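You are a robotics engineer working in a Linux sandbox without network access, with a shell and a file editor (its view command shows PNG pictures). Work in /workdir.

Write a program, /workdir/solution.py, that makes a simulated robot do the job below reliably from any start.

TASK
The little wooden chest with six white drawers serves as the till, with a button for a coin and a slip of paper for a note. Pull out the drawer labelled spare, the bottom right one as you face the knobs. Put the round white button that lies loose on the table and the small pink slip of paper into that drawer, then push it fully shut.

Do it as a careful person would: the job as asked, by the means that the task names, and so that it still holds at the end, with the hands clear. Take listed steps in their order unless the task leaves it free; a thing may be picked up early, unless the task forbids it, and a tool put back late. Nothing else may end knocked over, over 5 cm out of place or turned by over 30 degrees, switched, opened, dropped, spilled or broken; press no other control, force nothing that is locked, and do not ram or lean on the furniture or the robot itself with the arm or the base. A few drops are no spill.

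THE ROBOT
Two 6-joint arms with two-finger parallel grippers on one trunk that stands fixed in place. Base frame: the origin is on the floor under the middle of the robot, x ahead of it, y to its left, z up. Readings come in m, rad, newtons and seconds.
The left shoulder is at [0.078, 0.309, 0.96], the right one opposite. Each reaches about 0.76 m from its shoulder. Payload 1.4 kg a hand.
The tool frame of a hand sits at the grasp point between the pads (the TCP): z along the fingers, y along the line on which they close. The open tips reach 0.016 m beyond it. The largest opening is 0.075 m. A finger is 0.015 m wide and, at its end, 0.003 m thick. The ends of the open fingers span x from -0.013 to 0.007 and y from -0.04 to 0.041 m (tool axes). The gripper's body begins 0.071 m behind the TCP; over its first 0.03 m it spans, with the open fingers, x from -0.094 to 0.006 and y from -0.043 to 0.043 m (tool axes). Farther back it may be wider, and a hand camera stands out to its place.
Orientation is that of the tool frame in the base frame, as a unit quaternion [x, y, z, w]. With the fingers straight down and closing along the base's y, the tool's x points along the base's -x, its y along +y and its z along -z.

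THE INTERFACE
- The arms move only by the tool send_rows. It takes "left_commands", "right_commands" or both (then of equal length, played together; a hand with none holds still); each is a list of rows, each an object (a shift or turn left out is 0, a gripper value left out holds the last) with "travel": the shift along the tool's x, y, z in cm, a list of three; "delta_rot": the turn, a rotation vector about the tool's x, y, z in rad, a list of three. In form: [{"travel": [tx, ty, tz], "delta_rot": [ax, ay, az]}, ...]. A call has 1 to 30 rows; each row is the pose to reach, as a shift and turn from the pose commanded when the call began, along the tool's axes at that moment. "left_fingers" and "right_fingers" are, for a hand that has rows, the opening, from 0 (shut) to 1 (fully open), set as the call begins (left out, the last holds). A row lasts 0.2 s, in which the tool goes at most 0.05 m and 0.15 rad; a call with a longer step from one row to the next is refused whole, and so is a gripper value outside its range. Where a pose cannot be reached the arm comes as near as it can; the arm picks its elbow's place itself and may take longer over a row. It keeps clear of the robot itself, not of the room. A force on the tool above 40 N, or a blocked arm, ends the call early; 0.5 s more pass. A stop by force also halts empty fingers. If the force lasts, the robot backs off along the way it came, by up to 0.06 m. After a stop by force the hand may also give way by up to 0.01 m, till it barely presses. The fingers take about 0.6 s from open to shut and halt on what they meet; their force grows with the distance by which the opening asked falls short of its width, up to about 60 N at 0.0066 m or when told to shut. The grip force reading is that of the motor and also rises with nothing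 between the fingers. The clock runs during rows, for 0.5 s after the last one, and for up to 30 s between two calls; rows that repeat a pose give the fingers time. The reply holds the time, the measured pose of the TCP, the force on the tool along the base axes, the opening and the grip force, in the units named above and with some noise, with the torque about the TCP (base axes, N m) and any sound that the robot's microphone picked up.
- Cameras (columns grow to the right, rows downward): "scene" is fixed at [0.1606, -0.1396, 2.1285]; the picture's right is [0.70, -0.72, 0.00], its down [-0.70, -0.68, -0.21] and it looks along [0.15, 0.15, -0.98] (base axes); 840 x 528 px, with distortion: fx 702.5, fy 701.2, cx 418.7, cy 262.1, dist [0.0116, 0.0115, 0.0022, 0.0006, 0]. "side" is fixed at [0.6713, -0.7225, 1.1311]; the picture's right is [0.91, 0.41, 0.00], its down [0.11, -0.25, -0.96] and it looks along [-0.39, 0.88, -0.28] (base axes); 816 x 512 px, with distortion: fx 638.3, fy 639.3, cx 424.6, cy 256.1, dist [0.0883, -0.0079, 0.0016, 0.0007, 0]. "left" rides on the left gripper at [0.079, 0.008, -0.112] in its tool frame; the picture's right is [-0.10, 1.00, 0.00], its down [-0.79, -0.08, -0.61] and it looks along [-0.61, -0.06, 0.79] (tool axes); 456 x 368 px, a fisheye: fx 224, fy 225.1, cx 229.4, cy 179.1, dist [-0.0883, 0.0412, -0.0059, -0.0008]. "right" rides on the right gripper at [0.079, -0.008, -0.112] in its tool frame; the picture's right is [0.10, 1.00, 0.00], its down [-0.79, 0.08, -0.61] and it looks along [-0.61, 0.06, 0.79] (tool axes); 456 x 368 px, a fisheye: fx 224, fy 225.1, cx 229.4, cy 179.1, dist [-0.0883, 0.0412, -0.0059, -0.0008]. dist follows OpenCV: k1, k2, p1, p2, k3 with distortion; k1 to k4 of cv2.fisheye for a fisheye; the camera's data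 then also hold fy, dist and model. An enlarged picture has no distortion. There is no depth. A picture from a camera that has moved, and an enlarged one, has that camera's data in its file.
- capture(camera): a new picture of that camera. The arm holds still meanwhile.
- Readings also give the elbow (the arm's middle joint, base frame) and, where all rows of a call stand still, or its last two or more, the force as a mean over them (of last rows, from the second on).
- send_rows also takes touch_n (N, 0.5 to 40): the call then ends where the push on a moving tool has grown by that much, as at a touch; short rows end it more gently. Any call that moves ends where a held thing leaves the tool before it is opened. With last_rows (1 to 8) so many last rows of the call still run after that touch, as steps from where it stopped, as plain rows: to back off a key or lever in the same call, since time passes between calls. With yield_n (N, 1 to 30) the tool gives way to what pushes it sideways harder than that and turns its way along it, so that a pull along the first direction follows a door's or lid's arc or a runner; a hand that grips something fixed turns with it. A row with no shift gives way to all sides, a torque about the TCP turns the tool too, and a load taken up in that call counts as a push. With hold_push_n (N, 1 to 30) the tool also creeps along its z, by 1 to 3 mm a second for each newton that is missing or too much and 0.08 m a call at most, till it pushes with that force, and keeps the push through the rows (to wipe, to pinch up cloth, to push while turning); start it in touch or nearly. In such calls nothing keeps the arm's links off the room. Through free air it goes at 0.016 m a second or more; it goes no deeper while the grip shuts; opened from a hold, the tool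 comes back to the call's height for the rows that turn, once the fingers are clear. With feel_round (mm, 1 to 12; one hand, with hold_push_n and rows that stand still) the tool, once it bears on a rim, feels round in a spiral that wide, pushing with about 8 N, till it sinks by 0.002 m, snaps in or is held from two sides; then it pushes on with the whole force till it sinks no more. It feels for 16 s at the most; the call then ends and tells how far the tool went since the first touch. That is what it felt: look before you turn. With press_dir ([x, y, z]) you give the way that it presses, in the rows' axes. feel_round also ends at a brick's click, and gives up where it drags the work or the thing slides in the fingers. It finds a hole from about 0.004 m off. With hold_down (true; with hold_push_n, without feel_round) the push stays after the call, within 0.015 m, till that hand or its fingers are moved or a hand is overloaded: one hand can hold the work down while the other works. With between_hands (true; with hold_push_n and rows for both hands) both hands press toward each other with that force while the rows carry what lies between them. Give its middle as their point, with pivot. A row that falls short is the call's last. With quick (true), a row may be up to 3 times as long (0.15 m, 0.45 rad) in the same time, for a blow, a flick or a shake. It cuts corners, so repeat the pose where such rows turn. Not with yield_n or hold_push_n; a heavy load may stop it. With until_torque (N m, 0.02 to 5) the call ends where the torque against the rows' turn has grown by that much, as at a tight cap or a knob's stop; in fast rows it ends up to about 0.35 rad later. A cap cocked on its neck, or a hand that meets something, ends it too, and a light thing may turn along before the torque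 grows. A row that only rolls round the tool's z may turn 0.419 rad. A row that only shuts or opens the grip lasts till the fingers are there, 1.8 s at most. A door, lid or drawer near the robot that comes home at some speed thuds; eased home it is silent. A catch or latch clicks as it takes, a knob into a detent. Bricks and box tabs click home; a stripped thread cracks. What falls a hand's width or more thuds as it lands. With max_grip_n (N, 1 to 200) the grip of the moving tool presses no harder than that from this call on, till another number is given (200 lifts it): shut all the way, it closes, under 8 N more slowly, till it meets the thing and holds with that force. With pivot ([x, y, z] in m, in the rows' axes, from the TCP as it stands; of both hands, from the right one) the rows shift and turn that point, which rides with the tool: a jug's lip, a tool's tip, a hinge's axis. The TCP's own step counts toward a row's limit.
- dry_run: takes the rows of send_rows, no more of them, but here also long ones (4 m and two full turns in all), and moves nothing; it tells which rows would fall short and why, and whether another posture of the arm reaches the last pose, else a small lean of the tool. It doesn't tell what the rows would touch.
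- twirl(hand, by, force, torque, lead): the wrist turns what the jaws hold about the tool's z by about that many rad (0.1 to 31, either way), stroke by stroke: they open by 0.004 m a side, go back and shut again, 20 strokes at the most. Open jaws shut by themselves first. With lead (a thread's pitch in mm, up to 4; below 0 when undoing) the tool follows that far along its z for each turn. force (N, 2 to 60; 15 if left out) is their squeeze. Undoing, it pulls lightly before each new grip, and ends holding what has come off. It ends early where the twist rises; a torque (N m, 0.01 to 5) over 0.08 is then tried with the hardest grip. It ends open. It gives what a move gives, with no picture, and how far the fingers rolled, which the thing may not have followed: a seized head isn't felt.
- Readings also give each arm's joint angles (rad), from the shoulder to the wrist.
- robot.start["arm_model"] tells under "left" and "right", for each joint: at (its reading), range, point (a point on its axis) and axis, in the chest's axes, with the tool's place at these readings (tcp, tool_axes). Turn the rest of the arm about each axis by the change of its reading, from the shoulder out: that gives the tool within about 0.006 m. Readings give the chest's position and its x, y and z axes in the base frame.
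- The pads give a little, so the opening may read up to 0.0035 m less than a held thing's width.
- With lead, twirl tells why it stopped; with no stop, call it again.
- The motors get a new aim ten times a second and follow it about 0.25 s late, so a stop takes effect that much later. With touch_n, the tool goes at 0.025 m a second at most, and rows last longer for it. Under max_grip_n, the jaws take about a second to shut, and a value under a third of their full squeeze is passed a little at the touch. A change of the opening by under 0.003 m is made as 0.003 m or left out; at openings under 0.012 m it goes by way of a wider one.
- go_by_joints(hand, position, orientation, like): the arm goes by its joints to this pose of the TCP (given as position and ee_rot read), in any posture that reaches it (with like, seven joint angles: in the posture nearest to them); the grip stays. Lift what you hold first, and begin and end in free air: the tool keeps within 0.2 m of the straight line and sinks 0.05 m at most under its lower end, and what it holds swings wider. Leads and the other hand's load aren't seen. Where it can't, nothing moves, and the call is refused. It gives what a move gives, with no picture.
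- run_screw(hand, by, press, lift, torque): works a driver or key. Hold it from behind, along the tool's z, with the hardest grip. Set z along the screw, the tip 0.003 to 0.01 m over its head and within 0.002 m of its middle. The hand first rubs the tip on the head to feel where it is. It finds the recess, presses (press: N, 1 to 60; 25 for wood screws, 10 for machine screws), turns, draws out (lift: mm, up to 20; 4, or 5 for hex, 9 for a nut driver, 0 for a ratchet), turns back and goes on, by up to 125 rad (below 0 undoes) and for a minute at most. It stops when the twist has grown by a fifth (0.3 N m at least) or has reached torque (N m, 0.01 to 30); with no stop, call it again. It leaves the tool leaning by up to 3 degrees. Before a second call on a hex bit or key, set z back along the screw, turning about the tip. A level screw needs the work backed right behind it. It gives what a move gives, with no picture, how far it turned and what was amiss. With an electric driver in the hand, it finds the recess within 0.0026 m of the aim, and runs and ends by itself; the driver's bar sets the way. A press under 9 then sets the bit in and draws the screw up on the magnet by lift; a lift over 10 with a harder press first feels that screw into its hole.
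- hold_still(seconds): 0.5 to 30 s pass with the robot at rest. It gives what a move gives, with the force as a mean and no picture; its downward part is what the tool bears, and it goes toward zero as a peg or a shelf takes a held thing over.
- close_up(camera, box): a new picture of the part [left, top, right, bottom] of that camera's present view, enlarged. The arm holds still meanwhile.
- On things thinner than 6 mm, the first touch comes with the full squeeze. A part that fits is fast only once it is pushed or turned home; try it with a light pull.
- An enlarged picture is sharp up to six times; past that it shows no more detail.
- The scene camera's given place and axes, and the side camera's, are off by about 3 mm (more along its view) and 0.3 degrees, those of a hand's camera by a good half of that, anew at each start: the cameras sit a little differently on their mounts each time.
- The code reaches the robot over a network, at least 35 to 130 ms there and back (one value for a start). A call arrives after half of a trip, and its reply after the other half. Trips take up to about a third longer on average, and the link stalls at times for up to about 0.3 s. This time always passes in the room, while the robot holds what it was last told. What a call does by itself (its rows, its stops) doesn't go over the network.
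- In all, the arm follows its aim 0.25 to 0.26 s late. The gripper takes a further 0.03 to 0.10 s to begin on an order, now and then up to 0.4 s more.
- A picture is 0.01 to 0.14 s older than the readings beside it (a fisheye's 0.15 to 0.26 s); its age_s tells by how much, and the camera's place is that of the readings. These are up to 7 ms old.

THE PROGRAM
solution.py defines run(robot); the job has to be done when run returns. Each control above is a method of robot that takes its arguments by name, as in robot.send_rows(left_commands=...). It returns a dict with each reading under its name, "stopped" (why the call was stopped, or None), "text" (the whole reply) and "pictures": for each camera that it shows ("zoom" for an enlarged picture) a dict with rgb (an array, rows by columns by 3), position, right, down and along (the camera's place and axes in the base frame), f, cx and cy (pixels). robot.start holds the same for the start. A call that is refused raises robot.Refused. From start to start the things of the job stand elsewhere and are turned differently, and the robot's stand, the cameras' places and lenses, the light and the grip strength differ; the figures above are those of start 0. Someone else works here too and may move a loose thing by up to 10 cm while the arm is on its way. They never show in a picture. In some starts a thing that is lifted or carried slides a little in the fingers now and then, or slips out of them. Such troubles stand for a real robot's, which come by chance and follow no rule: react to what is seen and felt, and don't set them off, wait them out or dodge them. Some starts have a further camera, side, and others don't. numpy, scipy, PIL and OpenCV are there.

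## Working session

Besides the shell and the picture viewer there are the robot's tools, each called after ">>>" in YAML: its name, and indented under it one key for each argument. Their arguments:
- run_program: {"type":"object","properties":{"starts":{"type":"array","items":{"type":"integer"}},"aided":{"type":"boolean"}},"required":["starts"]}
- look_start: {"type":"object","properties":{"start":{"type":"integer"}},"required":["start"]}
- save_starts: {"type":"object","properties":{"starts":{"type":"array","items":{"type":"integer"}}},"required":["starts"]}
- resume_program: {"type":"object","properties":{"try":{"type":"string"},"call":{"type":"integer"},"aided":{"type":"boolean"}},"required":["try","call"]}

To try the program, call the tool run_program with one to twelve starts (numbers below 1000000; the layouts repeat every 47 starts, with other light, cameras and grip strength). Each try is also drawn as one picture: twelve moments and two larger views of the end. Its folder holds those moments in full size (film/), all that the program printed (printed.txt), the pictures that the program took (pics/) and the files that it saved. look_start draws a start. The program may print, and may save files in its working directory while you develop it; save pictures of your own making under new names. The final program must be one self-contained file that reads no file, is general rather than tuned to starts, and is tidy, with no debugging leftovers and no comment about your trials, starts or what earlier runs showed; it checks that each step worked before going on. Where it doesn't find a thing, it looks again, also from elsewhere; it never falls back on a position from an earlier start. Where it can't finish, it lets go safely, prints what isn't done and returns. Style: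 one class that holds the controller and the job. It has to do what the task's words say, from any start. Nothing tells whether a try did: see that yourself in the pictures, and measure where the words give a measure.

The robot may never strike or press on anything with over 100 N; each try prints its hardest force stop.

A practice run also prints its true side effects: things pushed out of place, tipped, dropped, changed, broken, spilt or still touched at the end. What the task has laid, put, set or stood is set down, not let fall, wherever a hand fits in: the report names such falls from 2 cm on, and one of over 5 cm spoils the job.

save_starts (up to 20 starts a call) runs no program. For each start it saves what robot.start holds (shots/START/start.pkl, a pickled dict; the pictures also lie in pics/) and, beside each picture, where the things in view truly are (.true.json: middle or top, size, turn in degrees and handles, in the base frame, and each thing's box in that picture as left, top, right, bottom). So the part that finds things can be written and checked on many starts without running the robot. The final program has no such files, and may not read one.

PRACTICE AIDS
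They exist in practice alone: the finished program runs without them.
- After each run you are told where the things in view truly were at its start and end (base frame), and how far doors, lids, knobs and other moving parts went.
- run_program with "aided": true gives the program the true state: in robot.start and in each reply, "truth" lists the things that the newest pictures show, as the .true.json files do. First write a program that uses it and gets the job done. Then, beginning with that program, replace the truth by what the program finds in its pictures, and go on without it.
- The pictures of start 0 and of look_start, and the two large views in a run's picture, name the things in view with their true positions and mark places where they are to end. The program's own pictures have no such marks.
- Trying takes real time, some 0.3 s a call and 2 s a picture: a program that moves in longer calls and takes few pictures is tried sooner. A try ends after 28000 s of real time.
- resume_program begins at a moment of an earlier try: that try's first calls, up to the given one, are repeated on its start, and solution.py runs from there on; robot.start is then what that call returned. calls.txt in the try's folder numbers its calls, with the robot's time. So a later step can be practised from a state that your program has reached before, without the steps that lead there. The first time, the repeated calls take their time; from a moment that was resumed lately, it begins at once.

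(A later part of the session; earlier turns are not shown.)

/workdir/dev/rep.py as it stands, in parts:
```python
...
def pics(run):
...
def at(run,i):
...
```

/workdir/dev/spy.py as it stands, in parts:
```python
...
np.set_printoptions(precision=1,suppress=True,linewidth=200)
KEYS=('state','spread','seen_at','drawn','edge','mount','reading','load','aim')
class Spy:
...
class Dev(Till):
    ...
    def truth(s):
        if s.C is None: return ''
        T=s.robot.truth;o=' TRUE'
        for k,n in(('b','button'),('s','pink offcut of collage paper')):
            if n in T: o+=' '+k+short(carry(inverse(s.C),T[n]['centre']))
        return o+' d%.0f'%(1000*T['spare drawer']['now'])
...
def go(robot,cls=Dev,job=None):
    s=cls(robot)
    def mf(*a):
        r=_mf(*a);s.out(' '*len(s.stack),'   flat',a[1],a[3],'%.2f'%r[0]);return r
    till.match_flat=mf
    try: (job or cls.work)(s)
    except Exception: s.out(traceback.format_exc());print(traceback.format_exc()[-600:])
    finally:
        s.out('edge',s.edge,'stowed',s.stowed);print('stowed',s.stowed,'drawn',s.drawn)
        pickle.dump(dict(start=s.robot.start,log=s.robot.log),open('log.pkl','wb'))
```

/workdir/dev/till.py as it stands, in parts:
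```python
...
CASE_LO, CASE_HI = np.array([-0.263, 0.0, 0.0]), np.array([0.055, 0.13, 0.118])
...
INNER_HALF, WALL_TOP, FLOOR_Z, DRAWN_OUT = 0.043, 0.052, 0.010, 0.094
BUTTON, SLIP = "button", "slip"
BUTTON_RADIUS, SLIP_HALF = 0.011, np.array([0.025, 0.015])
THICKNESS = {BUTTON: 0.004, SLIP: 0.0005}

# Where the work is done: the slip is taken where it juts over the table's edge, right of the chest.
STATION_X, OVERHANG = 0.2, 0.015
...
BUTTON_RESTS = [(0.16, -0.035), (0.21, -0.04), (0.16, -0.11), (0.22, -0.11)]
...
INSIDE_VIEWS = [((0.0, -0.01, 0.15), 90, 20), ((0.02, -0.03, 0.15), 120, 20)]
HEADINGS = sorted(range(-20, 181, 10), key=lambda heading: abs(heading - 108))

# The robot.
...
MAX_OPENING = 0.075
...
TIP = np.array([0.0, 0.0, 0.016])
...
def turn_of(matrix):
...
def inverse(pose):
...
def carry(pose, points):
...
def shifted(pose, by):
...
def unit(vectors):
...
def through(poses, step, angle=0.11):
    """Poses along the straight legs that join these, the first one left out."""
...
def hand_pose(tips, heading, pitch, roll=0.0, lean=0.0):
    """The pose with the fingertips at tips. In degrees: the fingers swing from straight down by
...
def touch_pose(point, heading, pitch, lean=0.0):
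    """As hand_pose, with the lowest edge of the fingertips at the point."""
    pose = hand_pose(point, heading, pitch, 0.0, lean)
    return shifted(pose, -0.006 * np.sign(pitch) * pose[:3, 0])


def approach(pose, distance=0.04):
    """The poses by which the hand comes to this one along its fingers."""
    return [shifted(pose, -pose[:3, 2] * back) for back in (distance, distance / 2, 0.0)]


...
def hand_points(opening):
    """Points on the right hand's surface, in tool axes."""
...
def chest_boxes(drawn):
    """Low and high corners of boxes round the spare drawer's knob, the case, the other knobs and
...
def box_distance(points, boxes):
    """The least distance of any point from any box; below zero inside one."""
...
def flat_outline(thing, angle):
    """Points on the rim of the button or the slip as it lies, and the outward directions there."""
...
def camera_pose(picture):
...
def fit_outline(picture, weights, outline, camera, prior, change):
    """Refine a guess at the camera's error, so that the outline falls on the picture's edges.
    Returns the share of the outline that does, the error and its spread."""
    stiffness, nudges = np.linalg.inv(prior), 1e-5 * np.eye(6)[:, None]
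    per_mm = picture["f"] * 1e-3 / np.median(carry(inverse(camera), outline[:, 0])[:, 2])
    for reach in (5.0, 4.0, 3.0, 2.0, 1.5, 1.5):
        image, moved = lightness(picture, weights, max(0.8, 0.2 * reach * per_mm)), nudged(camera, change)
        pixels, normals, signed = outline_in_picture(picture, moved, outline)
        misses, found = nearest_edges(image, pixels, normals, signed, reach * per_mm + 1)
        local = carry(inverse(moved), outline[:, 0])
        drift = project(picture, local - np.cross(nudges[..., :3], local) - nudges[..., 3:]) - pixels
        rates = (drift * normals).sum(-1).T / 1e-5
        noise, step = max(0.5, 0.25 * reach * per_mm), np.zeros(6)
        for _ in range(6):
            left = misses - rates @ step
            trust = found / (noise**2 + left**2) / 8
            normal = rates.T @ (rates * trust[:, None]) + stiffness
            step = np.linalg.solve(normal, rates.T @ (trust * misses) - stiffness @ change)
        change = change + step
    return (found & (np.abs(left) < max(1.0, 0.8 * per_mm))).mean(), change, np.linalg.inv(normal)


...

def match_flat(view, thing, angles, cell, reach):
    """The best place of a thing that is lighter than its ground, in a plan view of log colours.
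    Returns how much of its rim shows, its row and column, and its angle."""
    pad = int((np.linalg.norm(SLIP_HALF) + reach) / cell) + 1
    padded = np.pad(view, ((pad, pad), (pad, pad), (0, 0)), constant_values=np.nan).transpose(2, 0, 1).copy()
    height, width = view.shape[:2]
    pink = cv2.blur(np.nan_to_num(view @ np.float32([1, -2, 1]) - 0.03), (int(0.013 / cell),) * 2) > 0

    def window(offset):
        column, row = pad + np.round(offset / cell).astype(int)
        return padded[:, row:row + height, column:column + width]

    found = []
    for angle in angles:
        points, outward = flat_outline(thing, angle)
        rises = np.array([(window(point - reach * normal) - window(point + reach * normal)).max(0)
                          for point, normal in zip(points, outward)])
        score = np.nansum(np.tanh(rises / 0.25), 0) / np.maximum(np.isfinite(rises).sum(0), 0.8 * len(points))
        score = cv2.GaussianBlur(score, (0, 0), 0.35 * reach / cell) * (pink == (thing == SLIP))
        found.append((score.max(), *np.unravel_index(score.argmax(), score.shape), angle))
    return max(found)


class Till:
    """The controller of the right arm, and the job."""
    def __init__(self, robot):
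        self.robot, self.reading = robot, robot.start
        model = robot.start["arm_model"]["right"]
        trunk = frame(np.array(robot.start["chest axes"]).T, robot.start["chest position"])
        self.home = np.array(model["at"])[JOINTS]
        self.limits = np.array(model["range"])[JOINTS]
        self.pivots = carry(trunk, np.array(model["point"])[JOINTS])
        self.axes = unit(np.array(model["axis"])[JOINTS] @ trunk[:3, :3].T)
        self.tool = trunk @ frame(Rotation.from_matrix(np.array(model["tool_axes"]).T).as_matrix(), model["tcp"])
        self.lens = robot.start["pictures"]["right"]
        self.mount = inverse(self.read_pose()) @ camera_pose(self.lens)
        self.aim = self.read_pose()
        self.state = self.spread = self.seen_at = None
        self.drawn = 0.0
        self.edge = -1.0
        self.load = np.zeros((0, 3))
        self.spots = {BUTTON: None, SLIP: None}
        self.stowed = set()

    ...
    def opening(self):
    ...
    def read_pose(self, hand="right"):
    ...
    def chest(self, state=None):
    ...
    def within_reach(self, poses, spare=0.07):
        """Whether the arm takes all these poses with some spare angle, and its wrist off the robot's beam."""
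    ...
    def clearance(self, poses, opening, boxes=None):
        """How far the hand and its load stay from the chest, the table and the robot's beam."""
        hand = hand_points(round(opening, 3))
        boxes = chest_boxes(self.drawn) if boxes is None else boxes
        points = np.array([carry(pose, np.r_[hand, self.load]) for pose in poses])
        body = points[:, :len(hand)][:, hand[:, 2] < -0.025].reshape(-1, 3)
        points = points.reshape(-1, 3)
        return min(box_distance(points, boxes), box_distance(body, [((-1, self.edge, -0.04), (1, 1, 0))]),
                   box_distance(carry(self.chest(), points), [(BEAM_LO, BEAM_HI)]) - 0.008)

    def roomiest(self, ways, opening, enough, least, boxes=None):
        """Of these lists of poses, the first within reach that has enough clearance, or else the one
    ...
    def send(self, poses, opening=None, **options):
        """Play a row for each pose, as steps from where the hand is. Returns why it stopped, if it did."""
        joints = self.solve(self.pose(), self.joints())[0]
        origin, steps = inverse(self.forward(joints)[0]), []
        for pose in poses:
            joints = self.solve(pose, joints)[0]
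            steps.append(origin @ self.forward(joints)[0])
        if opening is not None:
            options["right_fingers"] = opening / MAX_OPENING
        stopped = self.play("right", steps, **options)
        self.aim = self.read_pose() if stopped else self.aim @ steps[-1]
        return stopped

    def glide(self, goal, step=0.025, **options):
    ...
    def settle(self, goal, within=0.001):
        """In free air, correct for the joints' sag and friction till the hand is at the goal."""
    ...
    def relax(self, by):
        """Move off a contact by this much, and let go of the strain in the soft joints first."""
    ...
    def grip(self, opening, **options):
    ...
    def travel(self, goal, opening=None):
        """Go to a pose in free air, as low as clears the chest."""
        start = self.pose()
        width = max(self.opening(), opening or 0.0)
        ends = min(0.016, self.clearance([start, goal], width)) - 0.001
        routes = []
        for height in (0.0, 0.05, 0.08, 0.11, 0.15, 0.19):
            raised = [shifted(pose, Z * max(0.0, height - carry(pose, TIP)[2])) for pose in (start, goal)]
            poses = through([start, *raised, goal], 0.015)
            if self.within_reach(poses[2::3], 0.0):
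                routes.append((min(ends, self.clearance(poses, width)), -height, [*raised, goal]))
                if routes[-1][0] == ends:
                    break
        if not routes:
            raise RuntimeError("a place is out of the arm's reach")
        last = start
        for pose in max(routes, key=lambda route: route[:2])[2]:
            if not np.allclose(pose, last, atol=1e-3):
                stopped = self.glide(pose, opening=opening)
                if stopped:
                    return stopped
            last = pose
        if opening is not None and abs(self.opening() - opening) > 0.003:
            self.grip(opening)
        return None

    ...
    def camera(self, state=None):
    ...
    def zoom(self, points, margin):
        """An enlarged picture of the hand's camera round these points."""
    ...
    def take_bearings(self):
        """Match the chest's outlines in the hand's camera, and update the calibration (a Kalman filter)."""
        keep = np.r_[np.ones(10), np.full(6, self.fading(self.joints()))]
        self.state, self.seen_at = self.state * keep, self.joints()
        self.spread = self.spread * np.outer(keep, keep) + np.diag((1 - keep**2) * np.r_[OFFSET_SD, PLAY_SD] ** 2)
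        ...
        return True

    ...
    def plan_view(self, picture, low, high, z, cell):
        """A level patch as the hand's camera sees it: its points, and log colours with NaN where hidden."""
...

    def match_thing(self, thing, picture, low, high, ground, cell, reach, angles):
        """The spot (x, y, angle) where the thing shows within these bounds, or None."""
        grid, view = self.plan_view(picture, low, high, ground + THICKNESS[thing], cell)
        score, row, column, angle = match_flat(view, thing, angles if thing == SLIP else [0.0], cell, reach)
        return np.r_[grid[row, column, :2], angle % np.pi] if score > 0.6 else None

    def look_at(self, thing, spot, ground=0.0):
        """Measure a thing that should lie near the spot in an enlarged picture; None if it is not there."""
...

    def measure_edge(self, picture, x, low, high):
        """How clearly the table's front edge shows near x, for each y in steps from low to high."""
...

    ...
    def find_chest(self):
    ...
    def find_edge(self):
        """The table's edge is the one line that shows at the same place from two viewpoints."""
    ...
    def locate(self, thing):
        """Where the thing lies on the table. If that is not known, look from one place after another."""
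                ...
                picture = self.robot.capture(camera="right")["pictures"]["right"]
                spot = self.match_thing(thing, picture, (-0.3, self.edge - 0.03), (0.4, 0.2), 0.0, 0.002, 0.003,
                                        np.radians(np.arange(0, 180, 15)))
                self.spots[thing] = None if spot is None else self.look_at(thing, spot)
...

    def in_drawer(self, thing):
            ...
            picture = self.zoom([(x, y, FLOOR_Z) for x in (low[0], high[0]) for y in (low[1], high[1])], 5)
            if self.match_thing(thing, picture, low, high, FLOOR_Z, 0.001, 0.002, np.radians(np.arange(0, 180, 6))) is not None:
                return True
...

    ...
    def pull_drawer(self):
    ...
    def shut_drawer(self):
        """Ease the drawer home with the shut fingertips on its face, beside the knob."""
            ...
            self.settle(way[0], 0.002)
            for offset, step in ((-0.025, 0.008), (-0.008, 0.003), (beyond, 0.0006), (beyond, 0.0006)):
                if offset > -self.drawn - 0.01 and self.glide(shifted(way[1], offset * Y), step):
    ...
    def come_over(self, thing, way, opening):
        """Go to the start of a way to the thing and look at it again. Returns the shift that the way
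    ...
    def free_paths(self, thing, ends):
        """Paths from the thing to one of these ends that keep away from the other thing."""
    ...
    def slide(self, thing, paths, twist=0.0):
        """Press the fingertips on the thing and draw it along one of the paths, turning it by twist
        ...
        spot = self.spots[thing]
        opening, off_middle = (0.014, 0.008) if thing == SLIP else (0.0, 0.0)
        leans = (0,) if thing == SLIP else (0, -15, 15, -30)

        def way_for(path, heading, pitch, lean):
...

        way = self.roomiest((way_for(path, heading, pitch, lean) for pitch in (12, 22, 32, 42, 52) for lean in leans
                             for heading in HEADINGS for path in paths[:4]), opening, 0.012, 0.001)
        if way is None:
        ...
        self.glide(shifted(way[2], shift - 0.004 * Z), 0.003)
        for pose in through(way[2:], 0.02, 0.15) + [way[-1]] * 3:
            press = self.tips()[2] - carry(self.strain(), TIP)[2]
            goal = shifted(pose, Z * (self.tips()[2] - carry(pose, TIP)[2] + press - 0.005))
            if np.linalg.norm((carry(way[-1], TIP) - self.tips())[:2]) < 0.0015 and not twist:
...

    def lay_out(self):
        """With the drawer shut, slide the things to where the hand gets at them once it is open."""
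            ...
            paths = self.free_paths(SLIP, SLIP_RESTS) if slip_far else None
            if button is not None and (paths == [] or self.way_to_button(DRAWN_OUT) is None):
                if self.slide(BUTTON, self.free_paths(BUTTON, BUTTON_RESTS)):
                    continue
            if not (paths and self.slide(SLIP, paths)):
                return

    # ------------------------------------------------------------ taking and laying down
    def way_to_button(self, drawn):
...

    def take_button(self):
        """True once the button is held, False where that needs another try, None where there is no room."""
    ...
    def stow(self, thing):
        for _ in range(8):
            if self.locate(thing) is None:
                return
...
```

View /tmp/a.png

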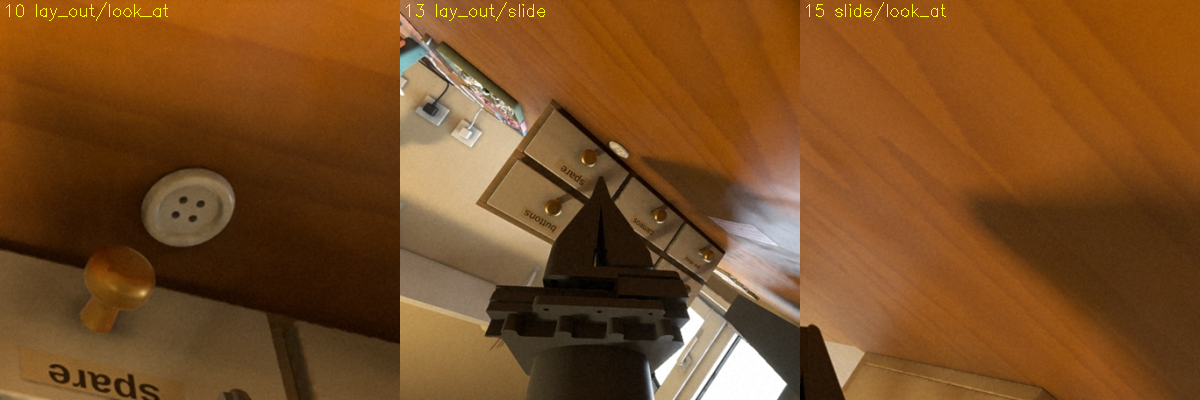

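```bash
cd /workdir; cat dev/lay.py | head -20; cat > /tmp/s11.py <<'EOF'
import sys;sys.path.insert(0,'/workdir/dev')
from rep import *
t=at('13_11',13);print(np.degrees(t.limits).round().T)
for b in [(-.017,-.025),(0,-.02),(.033,-.031),(.07,.06)]:
  res=[]
  for off in (0,.005):
    out=np.array([0,-1.]) if b[0]<.06 else np.array([1.,0])
    for h in range(-60,241,10):
        for p in (-20,-10,1,12,22,32,42):
            for l in range(-45,46,15):
                P=touch_pose((*(b+off*out),.004),h,p,l);way=approach(P)+[shifted(P,np.r_[.045*out,0])]
                hp=hand_points(0.);pts=carry(P,hp)
                tb=pts[hp[:,2]<-.025][:,2].min()
                c=min(box_distance(carry(w,hp),chest_boxes(0.)) for w in way)
                if tb>.018 and c>0: res.append((c,off,h,p,l,tb,way))
  res.sort(key=lambda r:-r[0]);print(b)
  for off in (0,.005):
    n=0
    for r in res:
        if r[1]==off and t.within_reach(r[-1]):
            print('  ',round(r[0]*1000,1),r[1:5],round(r[5]*1000),end='');n+=1
            if n>3: break
    print()
EOF
python3 /tmp/s11.py
```

```text
import sys,pickle;sys.path.insert(0,'/workdir/dev')
from till import *
np.set_printoptions(precision=3,suppress=True,linewidth=200)
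class R: pass
ts=[]
for i,kn in {0:(.413,-.0165),1:(.413,.054),10:(.449,.019),12:(.378,.019)}.items():
    r=R();r.start=pickle.load(open(f'/workdir/shots/{i}/start.pkl','rb'));t=Till(r)
    t.reset_calibration(kn[0]+.0138,kn[1]+.0138,-np.pi/4);t.edge=-.165;ts.append(t)
def margin(G):
    o=[]
    for t in ts:
        q,sh=t.solve(G,t.home);o.append(-99 if sh>5e-4 else np.degrees(np.abs(t.limits-q[:,None]).min()))
    return min(o)
[[-148.  -88.    2.  -88.    2. -118.]
 [ 173.  118.  175.   88.  178.  118.]]
(-0.017, -0.025)
   10.7 (0, 170, 1, -45) 25   10.4 (0, 180, 1, -45) 25   10.1 (0, 130, 32, -45) 20   10.0 (0, 190, 1, -45) 25
   12.9 (0.005, 170, 1, -45) 25   12.6 (0.005, 140, 32, -45) 20   12.6 (0.005, 180, 1, -45) 25   12.5 (0.005, -30, -10, 45) 19
(0, -0.02)
   2.5 (0, 20, 22, 45) 22   2.5 (0, 160, 22, -45) 22   2.3 (0, 170, 22, -45) 22   2.3 (0, 10, 22, 45) 22
   5.2 (0.005, 0, 32, 45) 20   5.2 (0.005, 180, 32, -45) 20   5.2 (0.005, 0, 1, 45) 25   5.2 (0.005, 180, 1, -45) 25
(0.033, -0.031)
   24.6 (0, -30, 1, 45) 25   24.4 (0, -20, 1, 45) 25   24.3 (0, -10, 1, 45) 25   24.3 (0, 0, 1, 45) 25
   28.8 (0.005, 0, 1, 45) 25   28.5 (0.005, -10, 1, 45) 25   28.1 (0.005, -20, 1, 45) 25   28.0 (0.005, 10, 12, 45) 24
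(0.07, 0.06)
   14.3 (0, 20, 1, 45) 25   13.9 (0, 30, 1, 45) 25   13.9 (0, 30, 12, 45) 24   13.6 (0, 40, 12, 45) 24
   19.3 (0.005, 20, 1, 45) 25   18.9 (0.005, 30, 1, 45) 25   18.9 (0.005, 30, 12, 45) 24   18.6 (0.005, 40, 12, 45) 24
```

```bash
cd /workdir; cat > dev/wide.py <<'EOF'
import sys;sys.path.insert(0,'/workdir/dev')
from rep import *
import inspect
src=inspect.getsource(till.match_flat).replace(' * (pink == (thing == SLIP))','');exec(src)
for run in sys.argv[1:]:
    n=0;o=[]
    for i,e in enumerate(pics(run)):
        if e[2]['rgb'].shape[:2]!=(456,456) and e[6]=='right' and 'edge' not in e[1] and n<7:
            n+=1;t=at(run,i)
            T={x['name']:x for x in (t.truth or []) if x['name']!='button' or x['centre'][2]<.815}
            grid,view=t.plan_view(t.pic,(-.3,t.edge-.03),(.4,.2),.002,.002)
            for th,nm in((BUTTON,'button'),(SLIP,'pink offcut of collage paper')):
                v=view.copy();s=[]
                for k in range(2):
                    sc,r,c,a=match_flat(v,th,[0.] if th==BUTTON else np.radians(np.arange(0,180,15)),.002,.003)
                    ok=nm in T and np.linalg.norm(carry(t.chest(),grid[r,c])[:2]-T[nm]['centre'][:2])<.015
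                    s.append('%d%s'%(100*sc,'*' if ok else '' if sc<.65 else '@%d,%d'%tuple(1000*grid[r,c,:2])))
                    v[np.linalg.norm(grid-grid[r,c],axis=2)<(.02 if th==BUTTON else .04)]=np.nan
                o.append(th[0]+':'+'/'.join(s))
    print(run,*o)
EOF
python3 dev/wide.py 12 13_1 13_3 13_11 13_18 13_21
```

```text
12 b:99*/66@-49,-171 s:98*/59 b:99*/65@378,144 s:98*/65@112,152
13_1 b:99*/66@30,-75 s:99*/67@-181,-41 b:99*/65@166,-15 s:99*/72@112,152 b:99*/66@168,-19 s:99*/69@-15,-51 b:64/63 s:77*/68@114,156 b:73@120,148/67@234,174 s:75@180,166/72@122,156 b:75@-57,-167/73@-205,-165 s:69@144,150/65@-217,-171 b:77@184,158/70@194,134 s:98*/76@176,156
13_3 b:99@-9,-147/67@372,140 s:99@-131,-83/62 b:99@-7,-145/70@-11,-63 s:99@-131,-79/69@112,152 b:75@120,140/69@182,156 s:77@186,146/64 b:77@-49,-165/75@128,148 s:99@-131,-79/69@-207,-173 b:99@42,-131/67@-145,-177 s:99@182,-113/70@34,-141 b:65@382,148/64 s:99@184,-113/64 b:72@186,160/77@196,136 s:79@180,168/68@126,160
13_11 b:99*/64 s:97*/60 b:99*/69@-141,-176 s:97*/62 b:99*/67@380,147 s:98*/62 b:99*/71@200,137 s:97*/64 b:99*/68@120,165 s:97*/67@114,155 b:99*/72@122,155 s:98*/64 b:99*/81@124,155 s:97*/69@116,155
13_18 b:99*/70@-49,-172 s:98*/71@112,-94 b:99*/67@104,139 s:97*/70@114,-94 b:99*/75@102,137 s:98*/75@124,-92
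13_21 b:99*/67@-137,-177 s:98*/69@104,64 b:99*/67@124,152 s:98*/73@108,80 b:99*/64 s:99*/66@112,156
```

```bash
cd /workdir; python3 - <<'EOF'
s=open('dev/till.py').read()
def rep(a,b,n=1):
    global s
    assert s.count(a)==n,(a,s.count(a));s=s.replace(a,b)
rep('''    pink = cv2.blur(np.nan_to_num(view @ np.float32([1, -2, 1]) - 0.03), (int(0.013 / cell),) * 2) > 0
''','')
rep(" * (pink == (thing == SLIP))","")
rep("if score > 0.6 else None","if score > 0.72 else None")
open('dev/till.py','w').write(s)
EOF
cat > dev/zoomfp.py <<'EOF'
import sys;sys.path.insert(0,'/workdir/dev')
from rep import *
mf=till.match_flat;sc=[]
def f(*a):
    r=mf(*a);sc.append(int(100*r[0]));return r
till.match_flat=f
for run in sys.argv[1:]:
    o=[];n=0
    for i,e in enumerate(pics(run)):
        if (e[1].endswith('look_at') and n<9) or e[1].endswith('in_drawer') and 'lay' not in e[1] and pics(run)[i-1][1]==e[1]:
            t=at(run,i);c=t.camera();p=t.pic;n+=1
            ray=camera_pose(p)[:3,2];ray=t.camera()[:3,:3]@np.linalg.inv(camera_pose(p)[:3,:3])@ray
            # centre of the zoom on the table
            d=c[:3,:3]@np.array([(228-p['cx'])/p['f'],(228-p['cy'])/p['f'],1]);w=c[:3,3]-d*c[2,3]/d[2]
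            r=[]
            for th in (BUTTON,SLIP):
                sc.clear()
                if 'in_drawer' in e[1]: t.match_thing(th,p,(-INNER_HALF,-t.drawn),(INNER_HALF,.02),FLOOR_Z,.001,.002,np.radians(np.arange(0,180,6)))
                else: t.look_at(th,w)
                r.append(','.join(map(str,sc)))
            o.append(('D' if 'in_drawer' in e[1] else '')+'%d:'%i+'/'.join(r))
    print(run,*o)
EOF
python3 dev/zoomfp.py 12 13_1 13_3 13_18 13_21; python3 dev/md.py 13_3 13_11 | sed 's/np.float[0-9]*//g' | cut -c1-60; python3 dev/moves.py 13_3 154 168 | cut -c1-110
```

```text
12 10:99,99/43 13:43/93,99 15:43/89,95 18:56/97,98 28:99,99/50 D34:94/50 37:54/98,99 40:42/99,99 D47:52/95
13_1 10:99,99/53 13:40/96,99 15:99,99/51 17:50/55 20:99,99/45 22:47/85,99 24:60/81,99 29:99,99/53 D32:94/46 D80:45/91
13_3 10:99,99/53 13:49/95,99 18:48/97,99 20:55/91,99 22:57/92,99 27:53/59 30:99,99/61 32:99,98/59 D35:93/52
13_18 10:99,99/54 13:47/96,98 15:71/80,98 17:59/76,98 22:99,99/55 25:99,99/56 27:99,99/59 D30:94/47 32:54/98,99 D38:64/82
13_21 10:99,99/59 13:44/95,99 15:68/36 18:98,91/41 20:52/94,99 22:53/92,99 27:99,99/63 30:99,99/51 32:99,99/59 D35:92/51 D43:54/93
13_3 25 [0.0946] ((0.87), (95.0), (0.34)) ((0.83), (95.5), (
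13_3 53 [-0.0] ((0.93), (-3.0), (0.34)) ((0.89), (-2.5), (0.
13_3 66 [0.0941] ((0.82), (94.5), (0.35)) ((0.82), (94.5), (
13_3 85 [-0.0] ((0.89), (-2.0), (0.43)) ((0.87), (-2.0), (0.
13_3 101 [0.093] ((0.86), (92.5), (0.39)) ((0.84), (92.5), (
13_3 177 [-0.0] ((0.93), (0.0), (0.33)) ((0.89), (0.5), (0.3
13_11 48 [0.095] ((0.85), (95.5), (0.36)) ((0.84), (96.0), (
13_11 66 [-0.0] ((0.9), (-3.0), (0.42)) ((0.85), (-3.0), (0.
13_11 73 [0.095] ((0.87), (95.5), (0.35)) ((0.85), (95.5), (
13_11 84 [0.0] ((0.92), (0.0), (0.37)) ((0.89), (0.5), (0.39
13_11 87 [0.095] ((0.81), (95.5), (0.37)) ((0.83), (96.0), (
13_11 90 [0.0] ((0.93), (0.5), (0.38)) ((0.89), (1.0), (0.38
155.5 settle 1 cmd [ 0.1 -2.2 -6.5] tip [  29.9 -124.4   28.4] F [-1.3 -0.7  4.4] 0.0 
158.5 shut_drawer 12 cmd [ 2.2 89.8  4.5] tip [ 31.3 -35.2  30. ] F [-0.9 -3.1  3. ] 0.0 
160.5 shut_drawer 7 cmd [-0.2 19.   0.2] tip [ 31.4 -15.1  28.9] F [-1.8 -3.   2.2] 0.0 
163.9 shut_drawer 14 cmd [-0.4  8.1  0.8] tip [30.5 -9.  27.7] F [-0.5 -4.7  1.8] 0.0 
165.4 shut_drawer 5 cmd [0.3 2.1 1.4] tip [30.1 -8.8 27.3] F [-1.  -3.5  3.1] 0.0 
167.0 shut_drawer 5 cmd [ -1.  -34.7   8.9] tip [ 29.5 -37.8  32. ] F [ 1.5  2.7 -3.7] 0.0 
```

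```bash
cd /workdir; cat > /tmp/age.py <<'EOF'
import sys;sys.path.insert(0,'/workdir/dev')
from rep import *
for run,ids in (('13_3',(52,53,84,85,176,177)),('13_11',(65,66,83,84))):
  for i in ids:
    t=at(run,i);p=t.pic
    m0=inverse(Till(type('R',(),{'start':t.robot.start})).read_pose())@camera_pose(t.lens)
    d=inverse(t.read_pose()@m0)@camera_pose(p)
    print(run,i,p.get('age_s'),(1000*d[:3,3]).round(2),np.degrees(turn_of(d[:3,:3])).round(2))
print(p.keys())
EOF
python3 /tmp/age.py; tail -12 runs/013_start3/calls.txt | cut -c1-120
```

```text
13_3 52 0.2 [-0.82 -0.49  0.45] [-0.05 -0.02 -0.09]
13_3 53 0.196 [-0.81 -0.4   0.42] [-0.06 -0.04 -0.09]
13_3 84 0.183 [-1.04 -0.46  0.74] [-0.11  0.07 -0.01]
13_3 85 0.208 [-0.88 -0.18  0.93] [-0.03  0.08 -0.05]
13_3 176 0.189 [-0.83 -0.42  0.43] [-0.13 -0.05 -0.03]
13_3 177 0.198 [-0.82 -0.38  0.53] [-0.13 -0.05 -0.03]
13_11 65 0.197 [0.87 0.7  0.07] [0.22 0.03 0.12]
13_11 66 0.167 [0.76 0.79 0.05] [0.18 0.03 0.09]
13_11 83 0.194 [0.07 0.31 0.19] [-0.1   0.02  0.02]
13_11 84 0.192 [0.08 0.35 0.28] [-0.11  0.02  0.04]
dict_keys(['position', 'right', 'down', 'along', 'f', 'cx', 'cy', 'age_s', 'rgb'])
354 411.3 s close_up
355 415.2 s send_rows
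356 415.2 s close_up
357 416.5 s send_rows
358 419.5 s send_rows
359 421.5 s send_rows
360 425.4 s send_rows
361 427.0 s send_rows
362 428.6 s send_rows
363 432.8 s send_rows
364 433.0 s close_up
365 433.4 s close_up
```

```bash
cd /workdir; python3 dev/sheet.py 13_18 4,340,340 15 35 36 38; dev/tr.sh 013_start18 | tail -16 | cut -c1-170; python3 dev/moves.py 13_18 178 203 | cut -c1-110
```

```text
|97 grip 0.014 -> None [115/31 t143 tip (182,-29,42) h118 p12 w15.1]
m0 f99 f100 |102 look_at slip (184,-35,1859) -> (185,-36,1859) [117/33 t143] T b(-2,-50,13) s(183,-34,1) d95
|104 relax (0,0,12) -> None [133/33 t166 tip (195,-140,4) h107 p11 w14.1]
m47 f87 f78 |109 look_at slip (200,-151,1) -> (198,-151,1571) [136/35 t167] T b(-2,-50,13) s(196,-150,4) d95
|110 slide slip L2 -> True [136/35 t167 tip (199,-141,61) h102 p12 w14.1] cpu1
|111 take_slip -> False [136/35 t167 tip (199,-141,61) h102 p12 w14.1] cpu1
m90 |117 grip 0 -> None [146/36 t182 tip (196,-163,2) h90 p72 w1.5]
|118 relax (0,-5,40) -> None [147/36 t184 tip (198,-166,40) h90 p71 w1.5]
|119 take_slip -> True [147/36 t184 tip (198,-166,40) h90 p71 w1.5] cpu0
m84 |124 grip 0.01 -> None [155/37 t196 tip (10,-58,33) h90 p25 w9.0]
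|125 lay_in_drawer slip -> None [157/37 t200 tip (10,-57,105) h90 p25 w9.0] cpu1
m72 f83 |130 in_drawer slip -> True [161/39 t205 tip (0,-9,158) h90 p21 w74.7] T b(-2,-50,13) s(12,-33,15) d95 cpu1
m91 m95 |137 measure_drawer -> 0 [173/42 t229 tip (83,-90,93) h123 p31 w74.7] T b(-1,44,13) s(13,61,15) d0
|138 shut_drawer -> None [173/42 t229 tip (83,-90,93) h123 p31 w74.7] cpu2
|139 edge -0.15899999999999997 stowed {'button', 'slip'}

178.8 settle 1 cmd [-0.6 -1.  -0. ] tip [ 197.7 -161.6    1.3] F [ 0.2  0.5 -1.4] 0.0321 
179.7 settle 1 cmd [0.7 0.1 2.2] tip [ 197.6 -163.1    0.4] F [-0.8  1.2 -3.4] 0.0321 
182.2 grip 3 cmd [0. 0. 0.] tip [ 197.4 -162.9    1.1] F [-0.6  0.4  0.6] 0.0015 
184.2 relax 7 cmd [-2.2 -4.4 40.6] tip [ 198.8 -165.7   39.3] F [ 1.5  1.5 -3.4] 0.0015 
185.6 travel 2 cmd [-2.3  0.5 40.1] tip [ 197.9 -166.6   79.3] F [ 2.4  3.5 -5.1] 0.0015 
188.1 travel 9 cmd [-189.5  111.5   10.4] tip [  9.7 -58.7 108.9] F [-0.2 -4.1  0.1] 0.0015 
189.9 settle 1 cmd [ 1.6  1.5 -5. ] tip [ 10.8 -57.5 103.3] F [-3.4 -6.7 -0.8] 0.0015 
191.6 lay_in_drawer 5 cmd [  1.    0.4 -27.3] tip [ 11.5 -52.9  80.8] F [-0.3 -0.7  2.3] 0.0015 
193.4 lay_in_drawer 6 cmd [  0.5  -4.2 -32.8] tip [ 10.9 -57.3  48.5] F [-0.  -1.8  2.7] 0.0015 
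194.7 lay_in_drawer 3 cmd [  0.2   0.2 -14.5] tip [ 10.4 -56.9  33.6] F [ 0.5 -0.8  2.3] 0.0015 
196.2 grip 3 cmd [0. 0. 0.] tip [ 10.5 -57.6  33.2] F [ 0.5 -0.8  1.4] 0.009 
197.6 lay_in_drawer 4 cmd [-1.   0.7 28.8] tip [  9.7 -63.3  48.9] F [-0.1 -0.2 -2.5] 0.009 
199.7 lay_in_drawer 7 cmd [-1.2  6.4 55.1] tip [ 10.6 -57.3 104.5] F [ 1.4  3.7 -1.3] 0.009 
201.2 travel 1 cmd [-0.2  0.   5.4] tip [ 10.4 -57.5 111. ] F [-0.  -1.4 -1.5] 0.0747 
```

View /tmp/a.png

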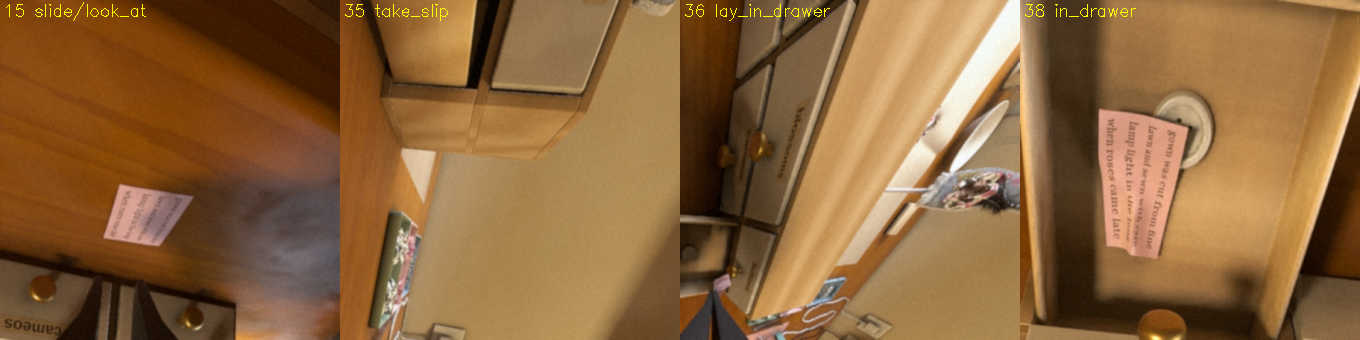

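```bash
cd /workdir; python3 dev/sheet.py 13_18 3,400,400 17 32 34; python3 dev/moves.py 13_18 139 167 | cut -c1-110
```

```text
140.3 travel 9 cmd [185.8 -12.8 -73.3] tip [183.4 -28.3  81.7] F [1.9 4.2 1.3] 0.0361 
141.5 travel 2 cmd [  1.   -1.4 -40.8] tip [182.3 -28.5  43.3] F [2.4 6.1 1.2] 0.0181 
142.7 grip 3 cmd [0. 0. 0.] tip [181.7 -29.   42. ] F [-2.6 -2.8  0.2] 0.0151 
144.4 settle 2 cmd [  0.    4.2 -32.5] tip [182.9 -23.4  12.4] F [-0.2  1.3  1.4] 0.0151 
145.3 settle 1 cmd [-1.7 -1.4 -2.8] tip [182.7 -25.8   7.7] F [ 5.1  7.7 -0.2] 0.0151 
146.2 settle 1 cmd [-1.8  0.9  1.9] tip [179.6 -26.9   6.8] F [-3.2 -6.4  0.5] 0.0151 
147.1 settle 1 cmd [1.3 2.2 2.8] tip [180.9 -24.5  10.2] F [-2.9 -5.8 -0.3] 0.0151 
149.2 slide 5 cmd [ -0.4   1.2 -12.4] tip [180.7 -21.1   3.8] F [-0.1 -1.3  1.9] 0.0122 
150.5 slide 3 cmd [  2.1 -17.    1.2] tip [182.7 -26.5   4.4] F [4.1 7.4 3.1] 0.0151 
152.7 slide 5 cmd [  3.4 -27.5   0.6] tip [183.5 -55.1   3.7] F [3.1 5.6 2.5] 0.0122 
154.4 slide 3 cmd [  4.9 -15.1  -1.6] tip [187.8 -70.6   3.1] F [-2.2 -1.9  2.5] 0.0121 
156.2 slide 3 cmd [  3.4 -15.7  -1. ] tip [190.9 -86.4   3.4] F [2.5 6.4 3.1] 0.0121 
157.5 slide 3 cmd [  3.1 -16.1   0. ] tip [ 192.1 -102.2    3. ] F [-1.4 -1.   2.8] 0.0122 
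159.2 slide 3 cmd [  4.7 -16.4  -0.9] tip [ 195.9 -120.2    2.9] F [1.  2.4 2.1] 0.0119 
160.7 slide 3 cmd [  3.6 -14.7  -0.5] tip [ 199.9 -135.1    3. ] F [4.2 6.4 0.7] 0.0144 
162.0 slide 1 cmd [-1.  -0.1 -0.5] tip [ 200.  -136.5    2.9] F [1.7 4.1 3. ] 0.0145 
163.4 slide 1 cmd [-1.2  1.2 -0.2] tip [ 198.6 -137.6    2.7] F [-0.3  1.4  3. ] 0.014 
164.3 slide 1 cmd [ 0.1  2.3 -0.1] tip [ 198.5 -137.2    2.7] F [1.1 2.  4.5] 0.014 
165.7 relax 4 cmd [ 1.6  8.1 17.2] tip [ 194.7 -139.8    4.1] F [ 1.3  0.6 -1.9] 0.0141 
```

View /tmp/a.png

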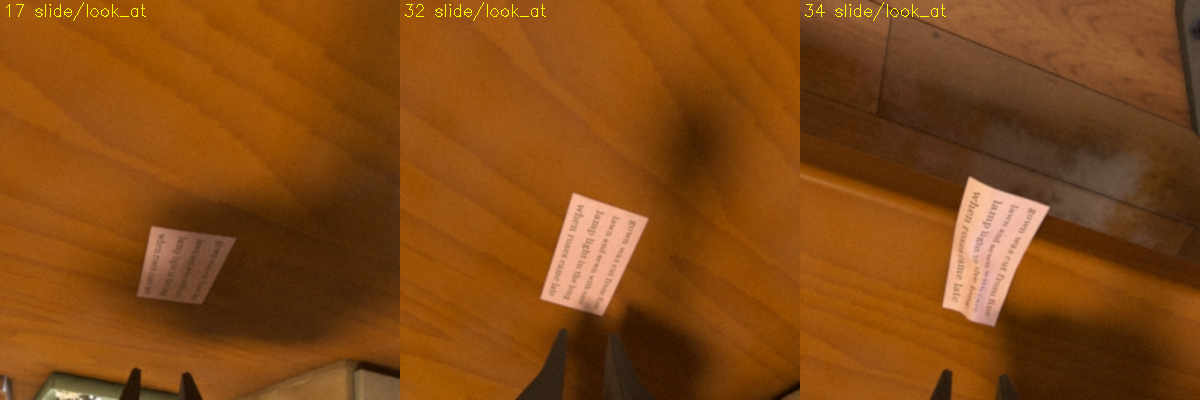

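```bash
cd /workdir; python3 - <<'EOF'
s=open('dev/till.py').read()
def rep(a,b,n=1):
    global s
    assert s.count(a)==n,(a,s.count(a));s=s.replace(a,b)
def block(first,last,new):
    global s
    i=s.index(first);j=s.index(last,i) if last else len(s);s=s[:i]+new+s[j:]
rep('''    pose = hand_pose(point, heading, pitch, 0.0, lean)
    return shifted(pose, -0.006 * np.sign(pitch) * pose[:3, 0])
''','''    pose = hand_pose(point, heading, pitch, 0.0, lean)
    return shifted(pose, pose[:3, :2] @ ((0.006, 0.003) * np.sign(pose[2, :2].round(3))))
''')
rep('''def approach(pose, distance=0.04):''','''def release_pose(thing, place, pitch):
    """The pose in which the held thing touches down near this place."""
    height, roll = (0.007, 0) if thing == BUTTON else (0.024, 90)
    return hand_pose(place + Z * height, 90, pitch, roll)


def approach(pose, distance=0.04):''')
rep('''HEADINGS = sorted(range(-20, 181, 10), key=lambda heading: abs(heading - 108))
''','''
# Ways to hold the hand over the table, the preferred ones first: headings; pitch and lean.
HEADINGS = sorted(range(-20, 181, 10), key=lambda heading: abs(heading - 108))
UPRIGHT = [(12, 0), (22, 0), (32, 0), (42, 0)]
LEANING = [(pitch, side * lean) for pitch, lean in ((12, 28), (5, 45), (30, 45)) for side in (-1, 1)]
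''')
rep('''box_distance(body, [((-1, self.edge, -0.04), (1, 1, 0))]),''','''box_distance(body, [((-1, self.edge, -0.04), (1, 1, 0))]) - 0.008,''')
rep('''            options["right_fingers"] = opening / MAX_OPENING
''','''            options = {"right_fingers": opening / MAX_OPENING, "max_grip_n": 200, **options}
''')
rep('''        if opening is not None and abs(self.opening() - opening) > 0.003:
            self.grip(opening)
''','''        if opening is not None and abs(self.opening() - opening) > 0.0008:
            self.grip(min(opening + 0.008, MAX_OPENING))
            self.grip(opening)
''')
rep('''(a Kalman filter)."""
''','''(a Kalman filter)."""
        self.reading = self.robot.hold_still(seconds=0.5)
''')
rep('''    def match_thing(self, thing, picture, low, high, ground, cell, reach, angles):
        """The spot (x, y, angle) where the thing shows within these bounds, or None."""
''','''    def match_thing(self, thing, picture, low, high, ground, cell, angles, least):
        """The spot (x, y, angle) within these bounds where at least this share of the thing's rim shows, or None."""
''')
rep('''angles if thing == SLIP else [0.0], cell, reach)
        return np.r_[grid[row, column, :2], angle % np.pi] if score > 0.72 else None
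''','''np.radians(angles) if thing == SLIP else [0.0], cell)
        return np.r_[grid[row, column, :2], angle % np.pi] if score > least else None
''')
rep("def match_flat(view, thing, angles, cell, reach):","def match_flat(view, thing, angles, cell):")
rep('''    pad = int((np.linalg.norm(SLIP_HALF) + reach)''','''    reach = cell + 0.0009
    pad = int((np.linalg.norm(SLIP_HALF) + reach)''')
block("    def look_at(self","    def measure_edge",'''    def look_at(self, thing, spot):
        """Measure a thing that should lie near the spot in an enlarged picture; None if it is not there."""
        half = 0.03 if thing == BUTTON else 0.048
        low, high = spot[:2] - half, spot[:2] + half
        picture = self.zoom([(x, y, 0.0) for x in (low[0], high[0]) for y in (low[1], high[1])], 3)
        spot = self.match_thing(thing, picture, low, high, 0.0, 0.001, np.arange(0, 180, 6), 0.65)
        if spot is None:
            return None
        low, high = spot[:2] - half + 0.012, spot[:2] + half - 0.012
        return self.match_thing(thing, picture, low, high, 0.0, 0.0004, np.degrees(spot[2]) + np.arange(-4.5, 5, 1.5), 0.72)

''')
rep('''(0.4, 0.2), 0.0, 0.002, 0.003,
                                        np.radians(np.arange(0, 180, 15)))''','''(0.4, 0.2), 0.0, 0.002,
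                                        np.arange(0, 180, 15), 0.72)''')
rep("FLOOR_Z, 0.001, 0.002, np.radians(np.arange(0, 180, 6))) is not None","FLOOR_Z, 0.001, np.arange(0, 180, 6), 0.72) is not None")
rep("((-0.025, 0.008), (-0.008, 0.003), (beyond, 0.0006), (beyond, 0.0006))","((-0.025, 0.008), (-0.012, 0.003), (beyond, 0.0007), (beyond, 0.0007))")
rep('''        opening, off_middle = (0.014, 0.008) if thing == SLIP else (0.0, 0.0)
        leans = (0,) if thing == SLIP else (0, -15, 15, -30)
''','''        opening, off_middle, depth = (0.014, 0.008, 0.005) if thing == SLIP else (0.0, 0.0, 0.008)
        stances = UPRIGHT if thing == SLIP else UPRIGHT + LEANING
''')
rep('''way_for(path, heading, pitch, lean) for pitch in (12, 22, 32, 42, 52) for lean in leans
                             for heading in HEADINGS for path in paths[:4]), opening, 0.012, 0.001)''','''way_for(path, heading, *stance) for stance in stances for heading in HEADINGS
                             for path in paths[:4]), opening, 0.012, 0.001)''')
rep('''        for pose in through(way[2:], 0.02, 0.15) + [way[-1]] * 3:''','''        for pose in [shifted(way[2], shift)] + through(way[2:], 0.02, 0.15) + [way[-1]] * 3:''')
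rep("+ press - 0.005))","+ press - depth))")
rep('''    def lay_out(self):''','''    def slide_button_aside(self):
        """Draw the button straight away from the chest if it lies close to it, or else to a free place."""
        spot = self.spots[BUTTON][:2]
        wall = np.clip(spot, CASE_LO[:2], CASE_HI[:2])
        ends = [wall + 0.075 * unit(spot - wall)] if np.linalg.norm(spot - wall) < 0.045 else BUTTON_RESTS
        return self.slide(BUTTON, self.free_paths(BUTTON, ends))

    def lay_out(self):''')
rep('''            if button is not None and (paths == [] or self.way_to_button(DRAWN_OUT) is None):
                if self.slide(BUTTON, self.free_paths(BUTTON, BUTTON_RESTS)):
                    continue
            if not (paths and self.slide(SLIP, paths)):
                return
''','''            awkward = button is not None and (paths == [] or self.way_to_button(DRAWN_OUT) is None)
            if not (awkward and self.slide_button_aside() or paths and self.slide(SLIP, paths)):
                return
''')
rep("        for _ in range(6):\n            button, slip","        for _ in range(8):\n            button, slip")
block("    def take_button(self):",None,'''    def holds(self):
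        return self.held is not None and self.opening() > LEAST_GRIP[self.held]

    def set_held(self, thing=None, load=()):
        """Note what the hand holds, with points on it in tool axes."""
        self.held, self.load = thing, np.reshape(load, (-1, 3))

    def take_button(self):
        """One try at picking up the button. False where the hand has no room for it."""
        way = self.way_to_button(self.drawn)
        if way is None:
            return self.slide_button_aside()
        shift = self.come_over(BUTTON, way, 0.036)
        if shift is None:
            return True
        self.settle(shifted(way[2], shift + 0.008 * Z))
        self.glide(shifted(way[2], shift - 0.002 * Z), 0.003)
        self.grip(0.0, max_grip_n=20)
        if LEAST_GRIP[BUTTON] < self.opening() < 0.025:
            rim = np.c_[flat_outline(BUTTON, 0)[0] + carry(way[2], TIP)[:2], np.zeros(24)]
            self.set_held(BUTTON, carry(inverse(way[2]), rim))
        else:
            self.grip(0.036)
        self.spots[BUTTON] = None
        self.relax(0.025 * Z)
        return True

    def take_slip(self):
        """One step toward holding the slip: it is slid out over the table's edge, and then taken by
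        its faces. False where the hand has no room for it."""
        x, y, angle = self.spots[SLIP]
        askew = 90 - np.degrees(angle)
        if abs(x - STATION_X) > 0.025 or abs(askew) > 20 or self.edge + SLIP_HALF[0] - y < OVERHANG - 0.004:
            twist = np.clip(askew, -45, 45) * (abs(askew) > 8)
            end = (STATION_X, self.edge + (SLIP_HALF[0] - OVERHANG if abs(askew - twist) < 12 else 0.05))
            return self.slide(SLIP, self.free_paths(SLIP, [end]), twist)
        tips = np.array([x - (y - self.edge + 0.01) / np.tan(angle), self.edge - 0.0025, 0.004])
        grasps = (hand_pose(tips, 90, pitch, 90) for pitch in (72, 68, 64, 60, 55))
        ways = ([shifted(grasp, (0, -0.035, 0.025)), shifted(grasp, -0.03 * Y), grasp] for grasp in grasps)
        way = next((way for way in ways if self.within_reach(way)), None)
        if way is None:
            return False
        self.travel(way[0], 0.032)
        self.take_bearings()
        self.settle(way[1])
        self.glide(shifted(way[2], -0.004 * Y), 0.006)
        self.settle(way[2])
        self.grip(0.0, max_grip_n=30)
        self.spots[SLIP] = None
        juts = y + SLIP_HALF[0] - tips[1]
        self.set_held(SLIP, [TIP + (side, 0.0, along * juts) for side in (-0.016, 0.0, 0.016) for along in (0.1, 0.5, 1.0)])
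        self.relax(np.array([0.0, -0.005, 0.04]))
        return True

    def lay_down(self, places, pitches):
        """Carry the held thing to the roomiest of these places, lower it till it touches, and let go."""
        wide, rise = (0.027, 0.055) if self.held == BUTTON else (0.01, 0.07)
        ends = [release_pose(self.held, place, pitch) for pitch in pitches for place in np.array(places)]
        way = self.roomiest(([shifted(end, np.array([0, -back, rise]) * k / 5) for k in range(5, -1, -1)]
                             for end in ends for back in (0.0, 0.01, 0.02)), wide, 0.02, 0.0)
        if way is None:
            raise RuntimeError(f"the hand has no room to lay the {self.held} down")
        for _ in range(3):
            if not self.travel(way[0]):
                self.take_bearings()
                self.settle(way[0])
                if not any(self.glide(pose, 0.006) for pose in (way[2], way[4], way[5])):
                    self.grip(wide)
                    self.set_held()
                for pose in (way[3], way[0]):
                    if pose[2, 3] > self.pose()[2, 3]:
                        self.glide(pose, 0.008)
            if not self.holds():
                self.set_held()
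                return
        raise RuntimeError(f"the hand is blocked on its way with the {self.held}")

    # ------------------------------------------------------------ the job

    def stow(self, thing):
        """Get the thing from the table into the open drawer, and see that it lies there."""
        if thing == BUTTON:
            take, pitches = self.take_button, (20, 25, 30, 35)
            places = [(0.0, y, FLOOR_Z) for y in np.arange(-0.066, -0.04, 0.002)]
        else:
            take, pitches = self.take_slip, (25, 32)
            places = [(x, y, FLOOR_Z) for y in np.arange(-0.06, -0.03, 0.003) for x in (0.018, 0.01)]
        for _ in range(10):
            if self.locate(thing) is None or not take():
                return
            if self.held:
                if self.holds():
                    self.lay_down(places, pitches)
                self.set_held()
                if self.in_drawer(thing):
                    self.stowed.add(thing)
                    return

    def let_go(self):
        """Set down what the hand may hold, and draw the hand back."""
        if self.holds():
            self.lay_down([(x, y, 0.0) for x, y in BUTTON_RESTS], (25,))
        if self.state is not None:
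            self.grip(min(self.opening() + 0.012, MAX_OPENING))
            self.glide(approach(self.pose())[0], 0.01)

    def do_job(self):
        self.find_chest()
        self.find_edge()
        for _ in range(3):
            self.lay_out()
            self.pull_drawer()
            for thing in (BUTTON, SLIP):
                if thing not in self.stowed:
                    self.stow(thing)
            self.shut_drawer()
            if len(self.stowed) == 2:
                return

    def work(self):
        for step in (self.do_job, self.let_go):
            try:
                step()
                break
            except (RuntimeError, self.robot.Refused) as trouble:
                print(f"Stopped: {trouble}")
        undone = [f"the {thing} is not in the drawer" for thing in (BUTTON, SLIP) if thing not in self.stowed]
        undone += ["the drawer is not shut"] if self.drawn else []
        print(f"Not done: {'; '.join(undone)}." if undone else "The button and the slip are in the drawer, and it is shut.")


def run(robot):
    Till(robot).work()
''')
rep('''        self.load = np.zeros((0, 3))
        self.spots''','''        self.held, self.load = None, np.zeros((0, 3))
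        self.spots''')
rep('''THICKNESS = {BUTTON: 0.004, SLIP: 0.0005}
''','''THICKNESS = {BUTTON: 0.004, SLIP: 0.0005}
LEAST_GRIP = {BUTTON: 0.016, SLIP: 0.0006}
''')
open('dev/till.py','w').write(s)
s=open('dev/spy.py').read()
rep("lay_in_drawer","lay_down");rep("print('stowed',s.stowed,'drawn',s.drawn)","")
rep("'load','aim')","'load','aim','held')")
open('dev/spy.py','w').write(s)
EOF
grep -h 'grip 0 ' runs/013_*/trace.txt | grep -o 'p[0-9]* w[0-9.]*' | sort | uniq -c | tr '\n' ';'; python3 -c "
import sys;sys.path.insert(0,'dev');import spy
from till import *
for l in (0,30,-45):
    P=touch_pose((0,0,0),100,12,l);print(carry(P,[TIP+(a,b,0) for a in(-.006,.006) for b in (-.003,.003)]).round(4)[:,2])"
```

```text
      1 p15 w0.0;      1 p15 w20.7;      2 p15 w20.8;      1 p16 w0.4;      1 p25 w20.8;      1 p62 w0.0;      1 p63 w0.0;      1 p63 w8.0;      2 p70 w14.4;      4 p70 w14.5;      3 p70 w14.6;      1 p71 w14.6;      1 p72 w1.4;      1 p72 w1.5;      2 p72 w1.6;[0. 0. 0. 0.]
[0. 0. 0. 0.]
[ 0.  0.  0. -0.]
```

```bash
cd /workdir; sed -i 's/SLIP: 0.0006}/SLIP: 0.0007}/' dev/till.py; python3 -c "
import sys;sys.path.insert(0,'dev')
from till import *
for l in (0,30,-45):
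    P=touch_pose((0,0,0),100,12,l);print((1000*carry(P,[TIP+(a,b,0) for a in(-.006,.006) for b in (-.003,.003)])).round(1)[:,2])"
```

```text
[2.5 2.5 0.  0. ]
[2.2 5.2 0.  3. ]
[ 6.   1.8  4.2 -0. ]
```

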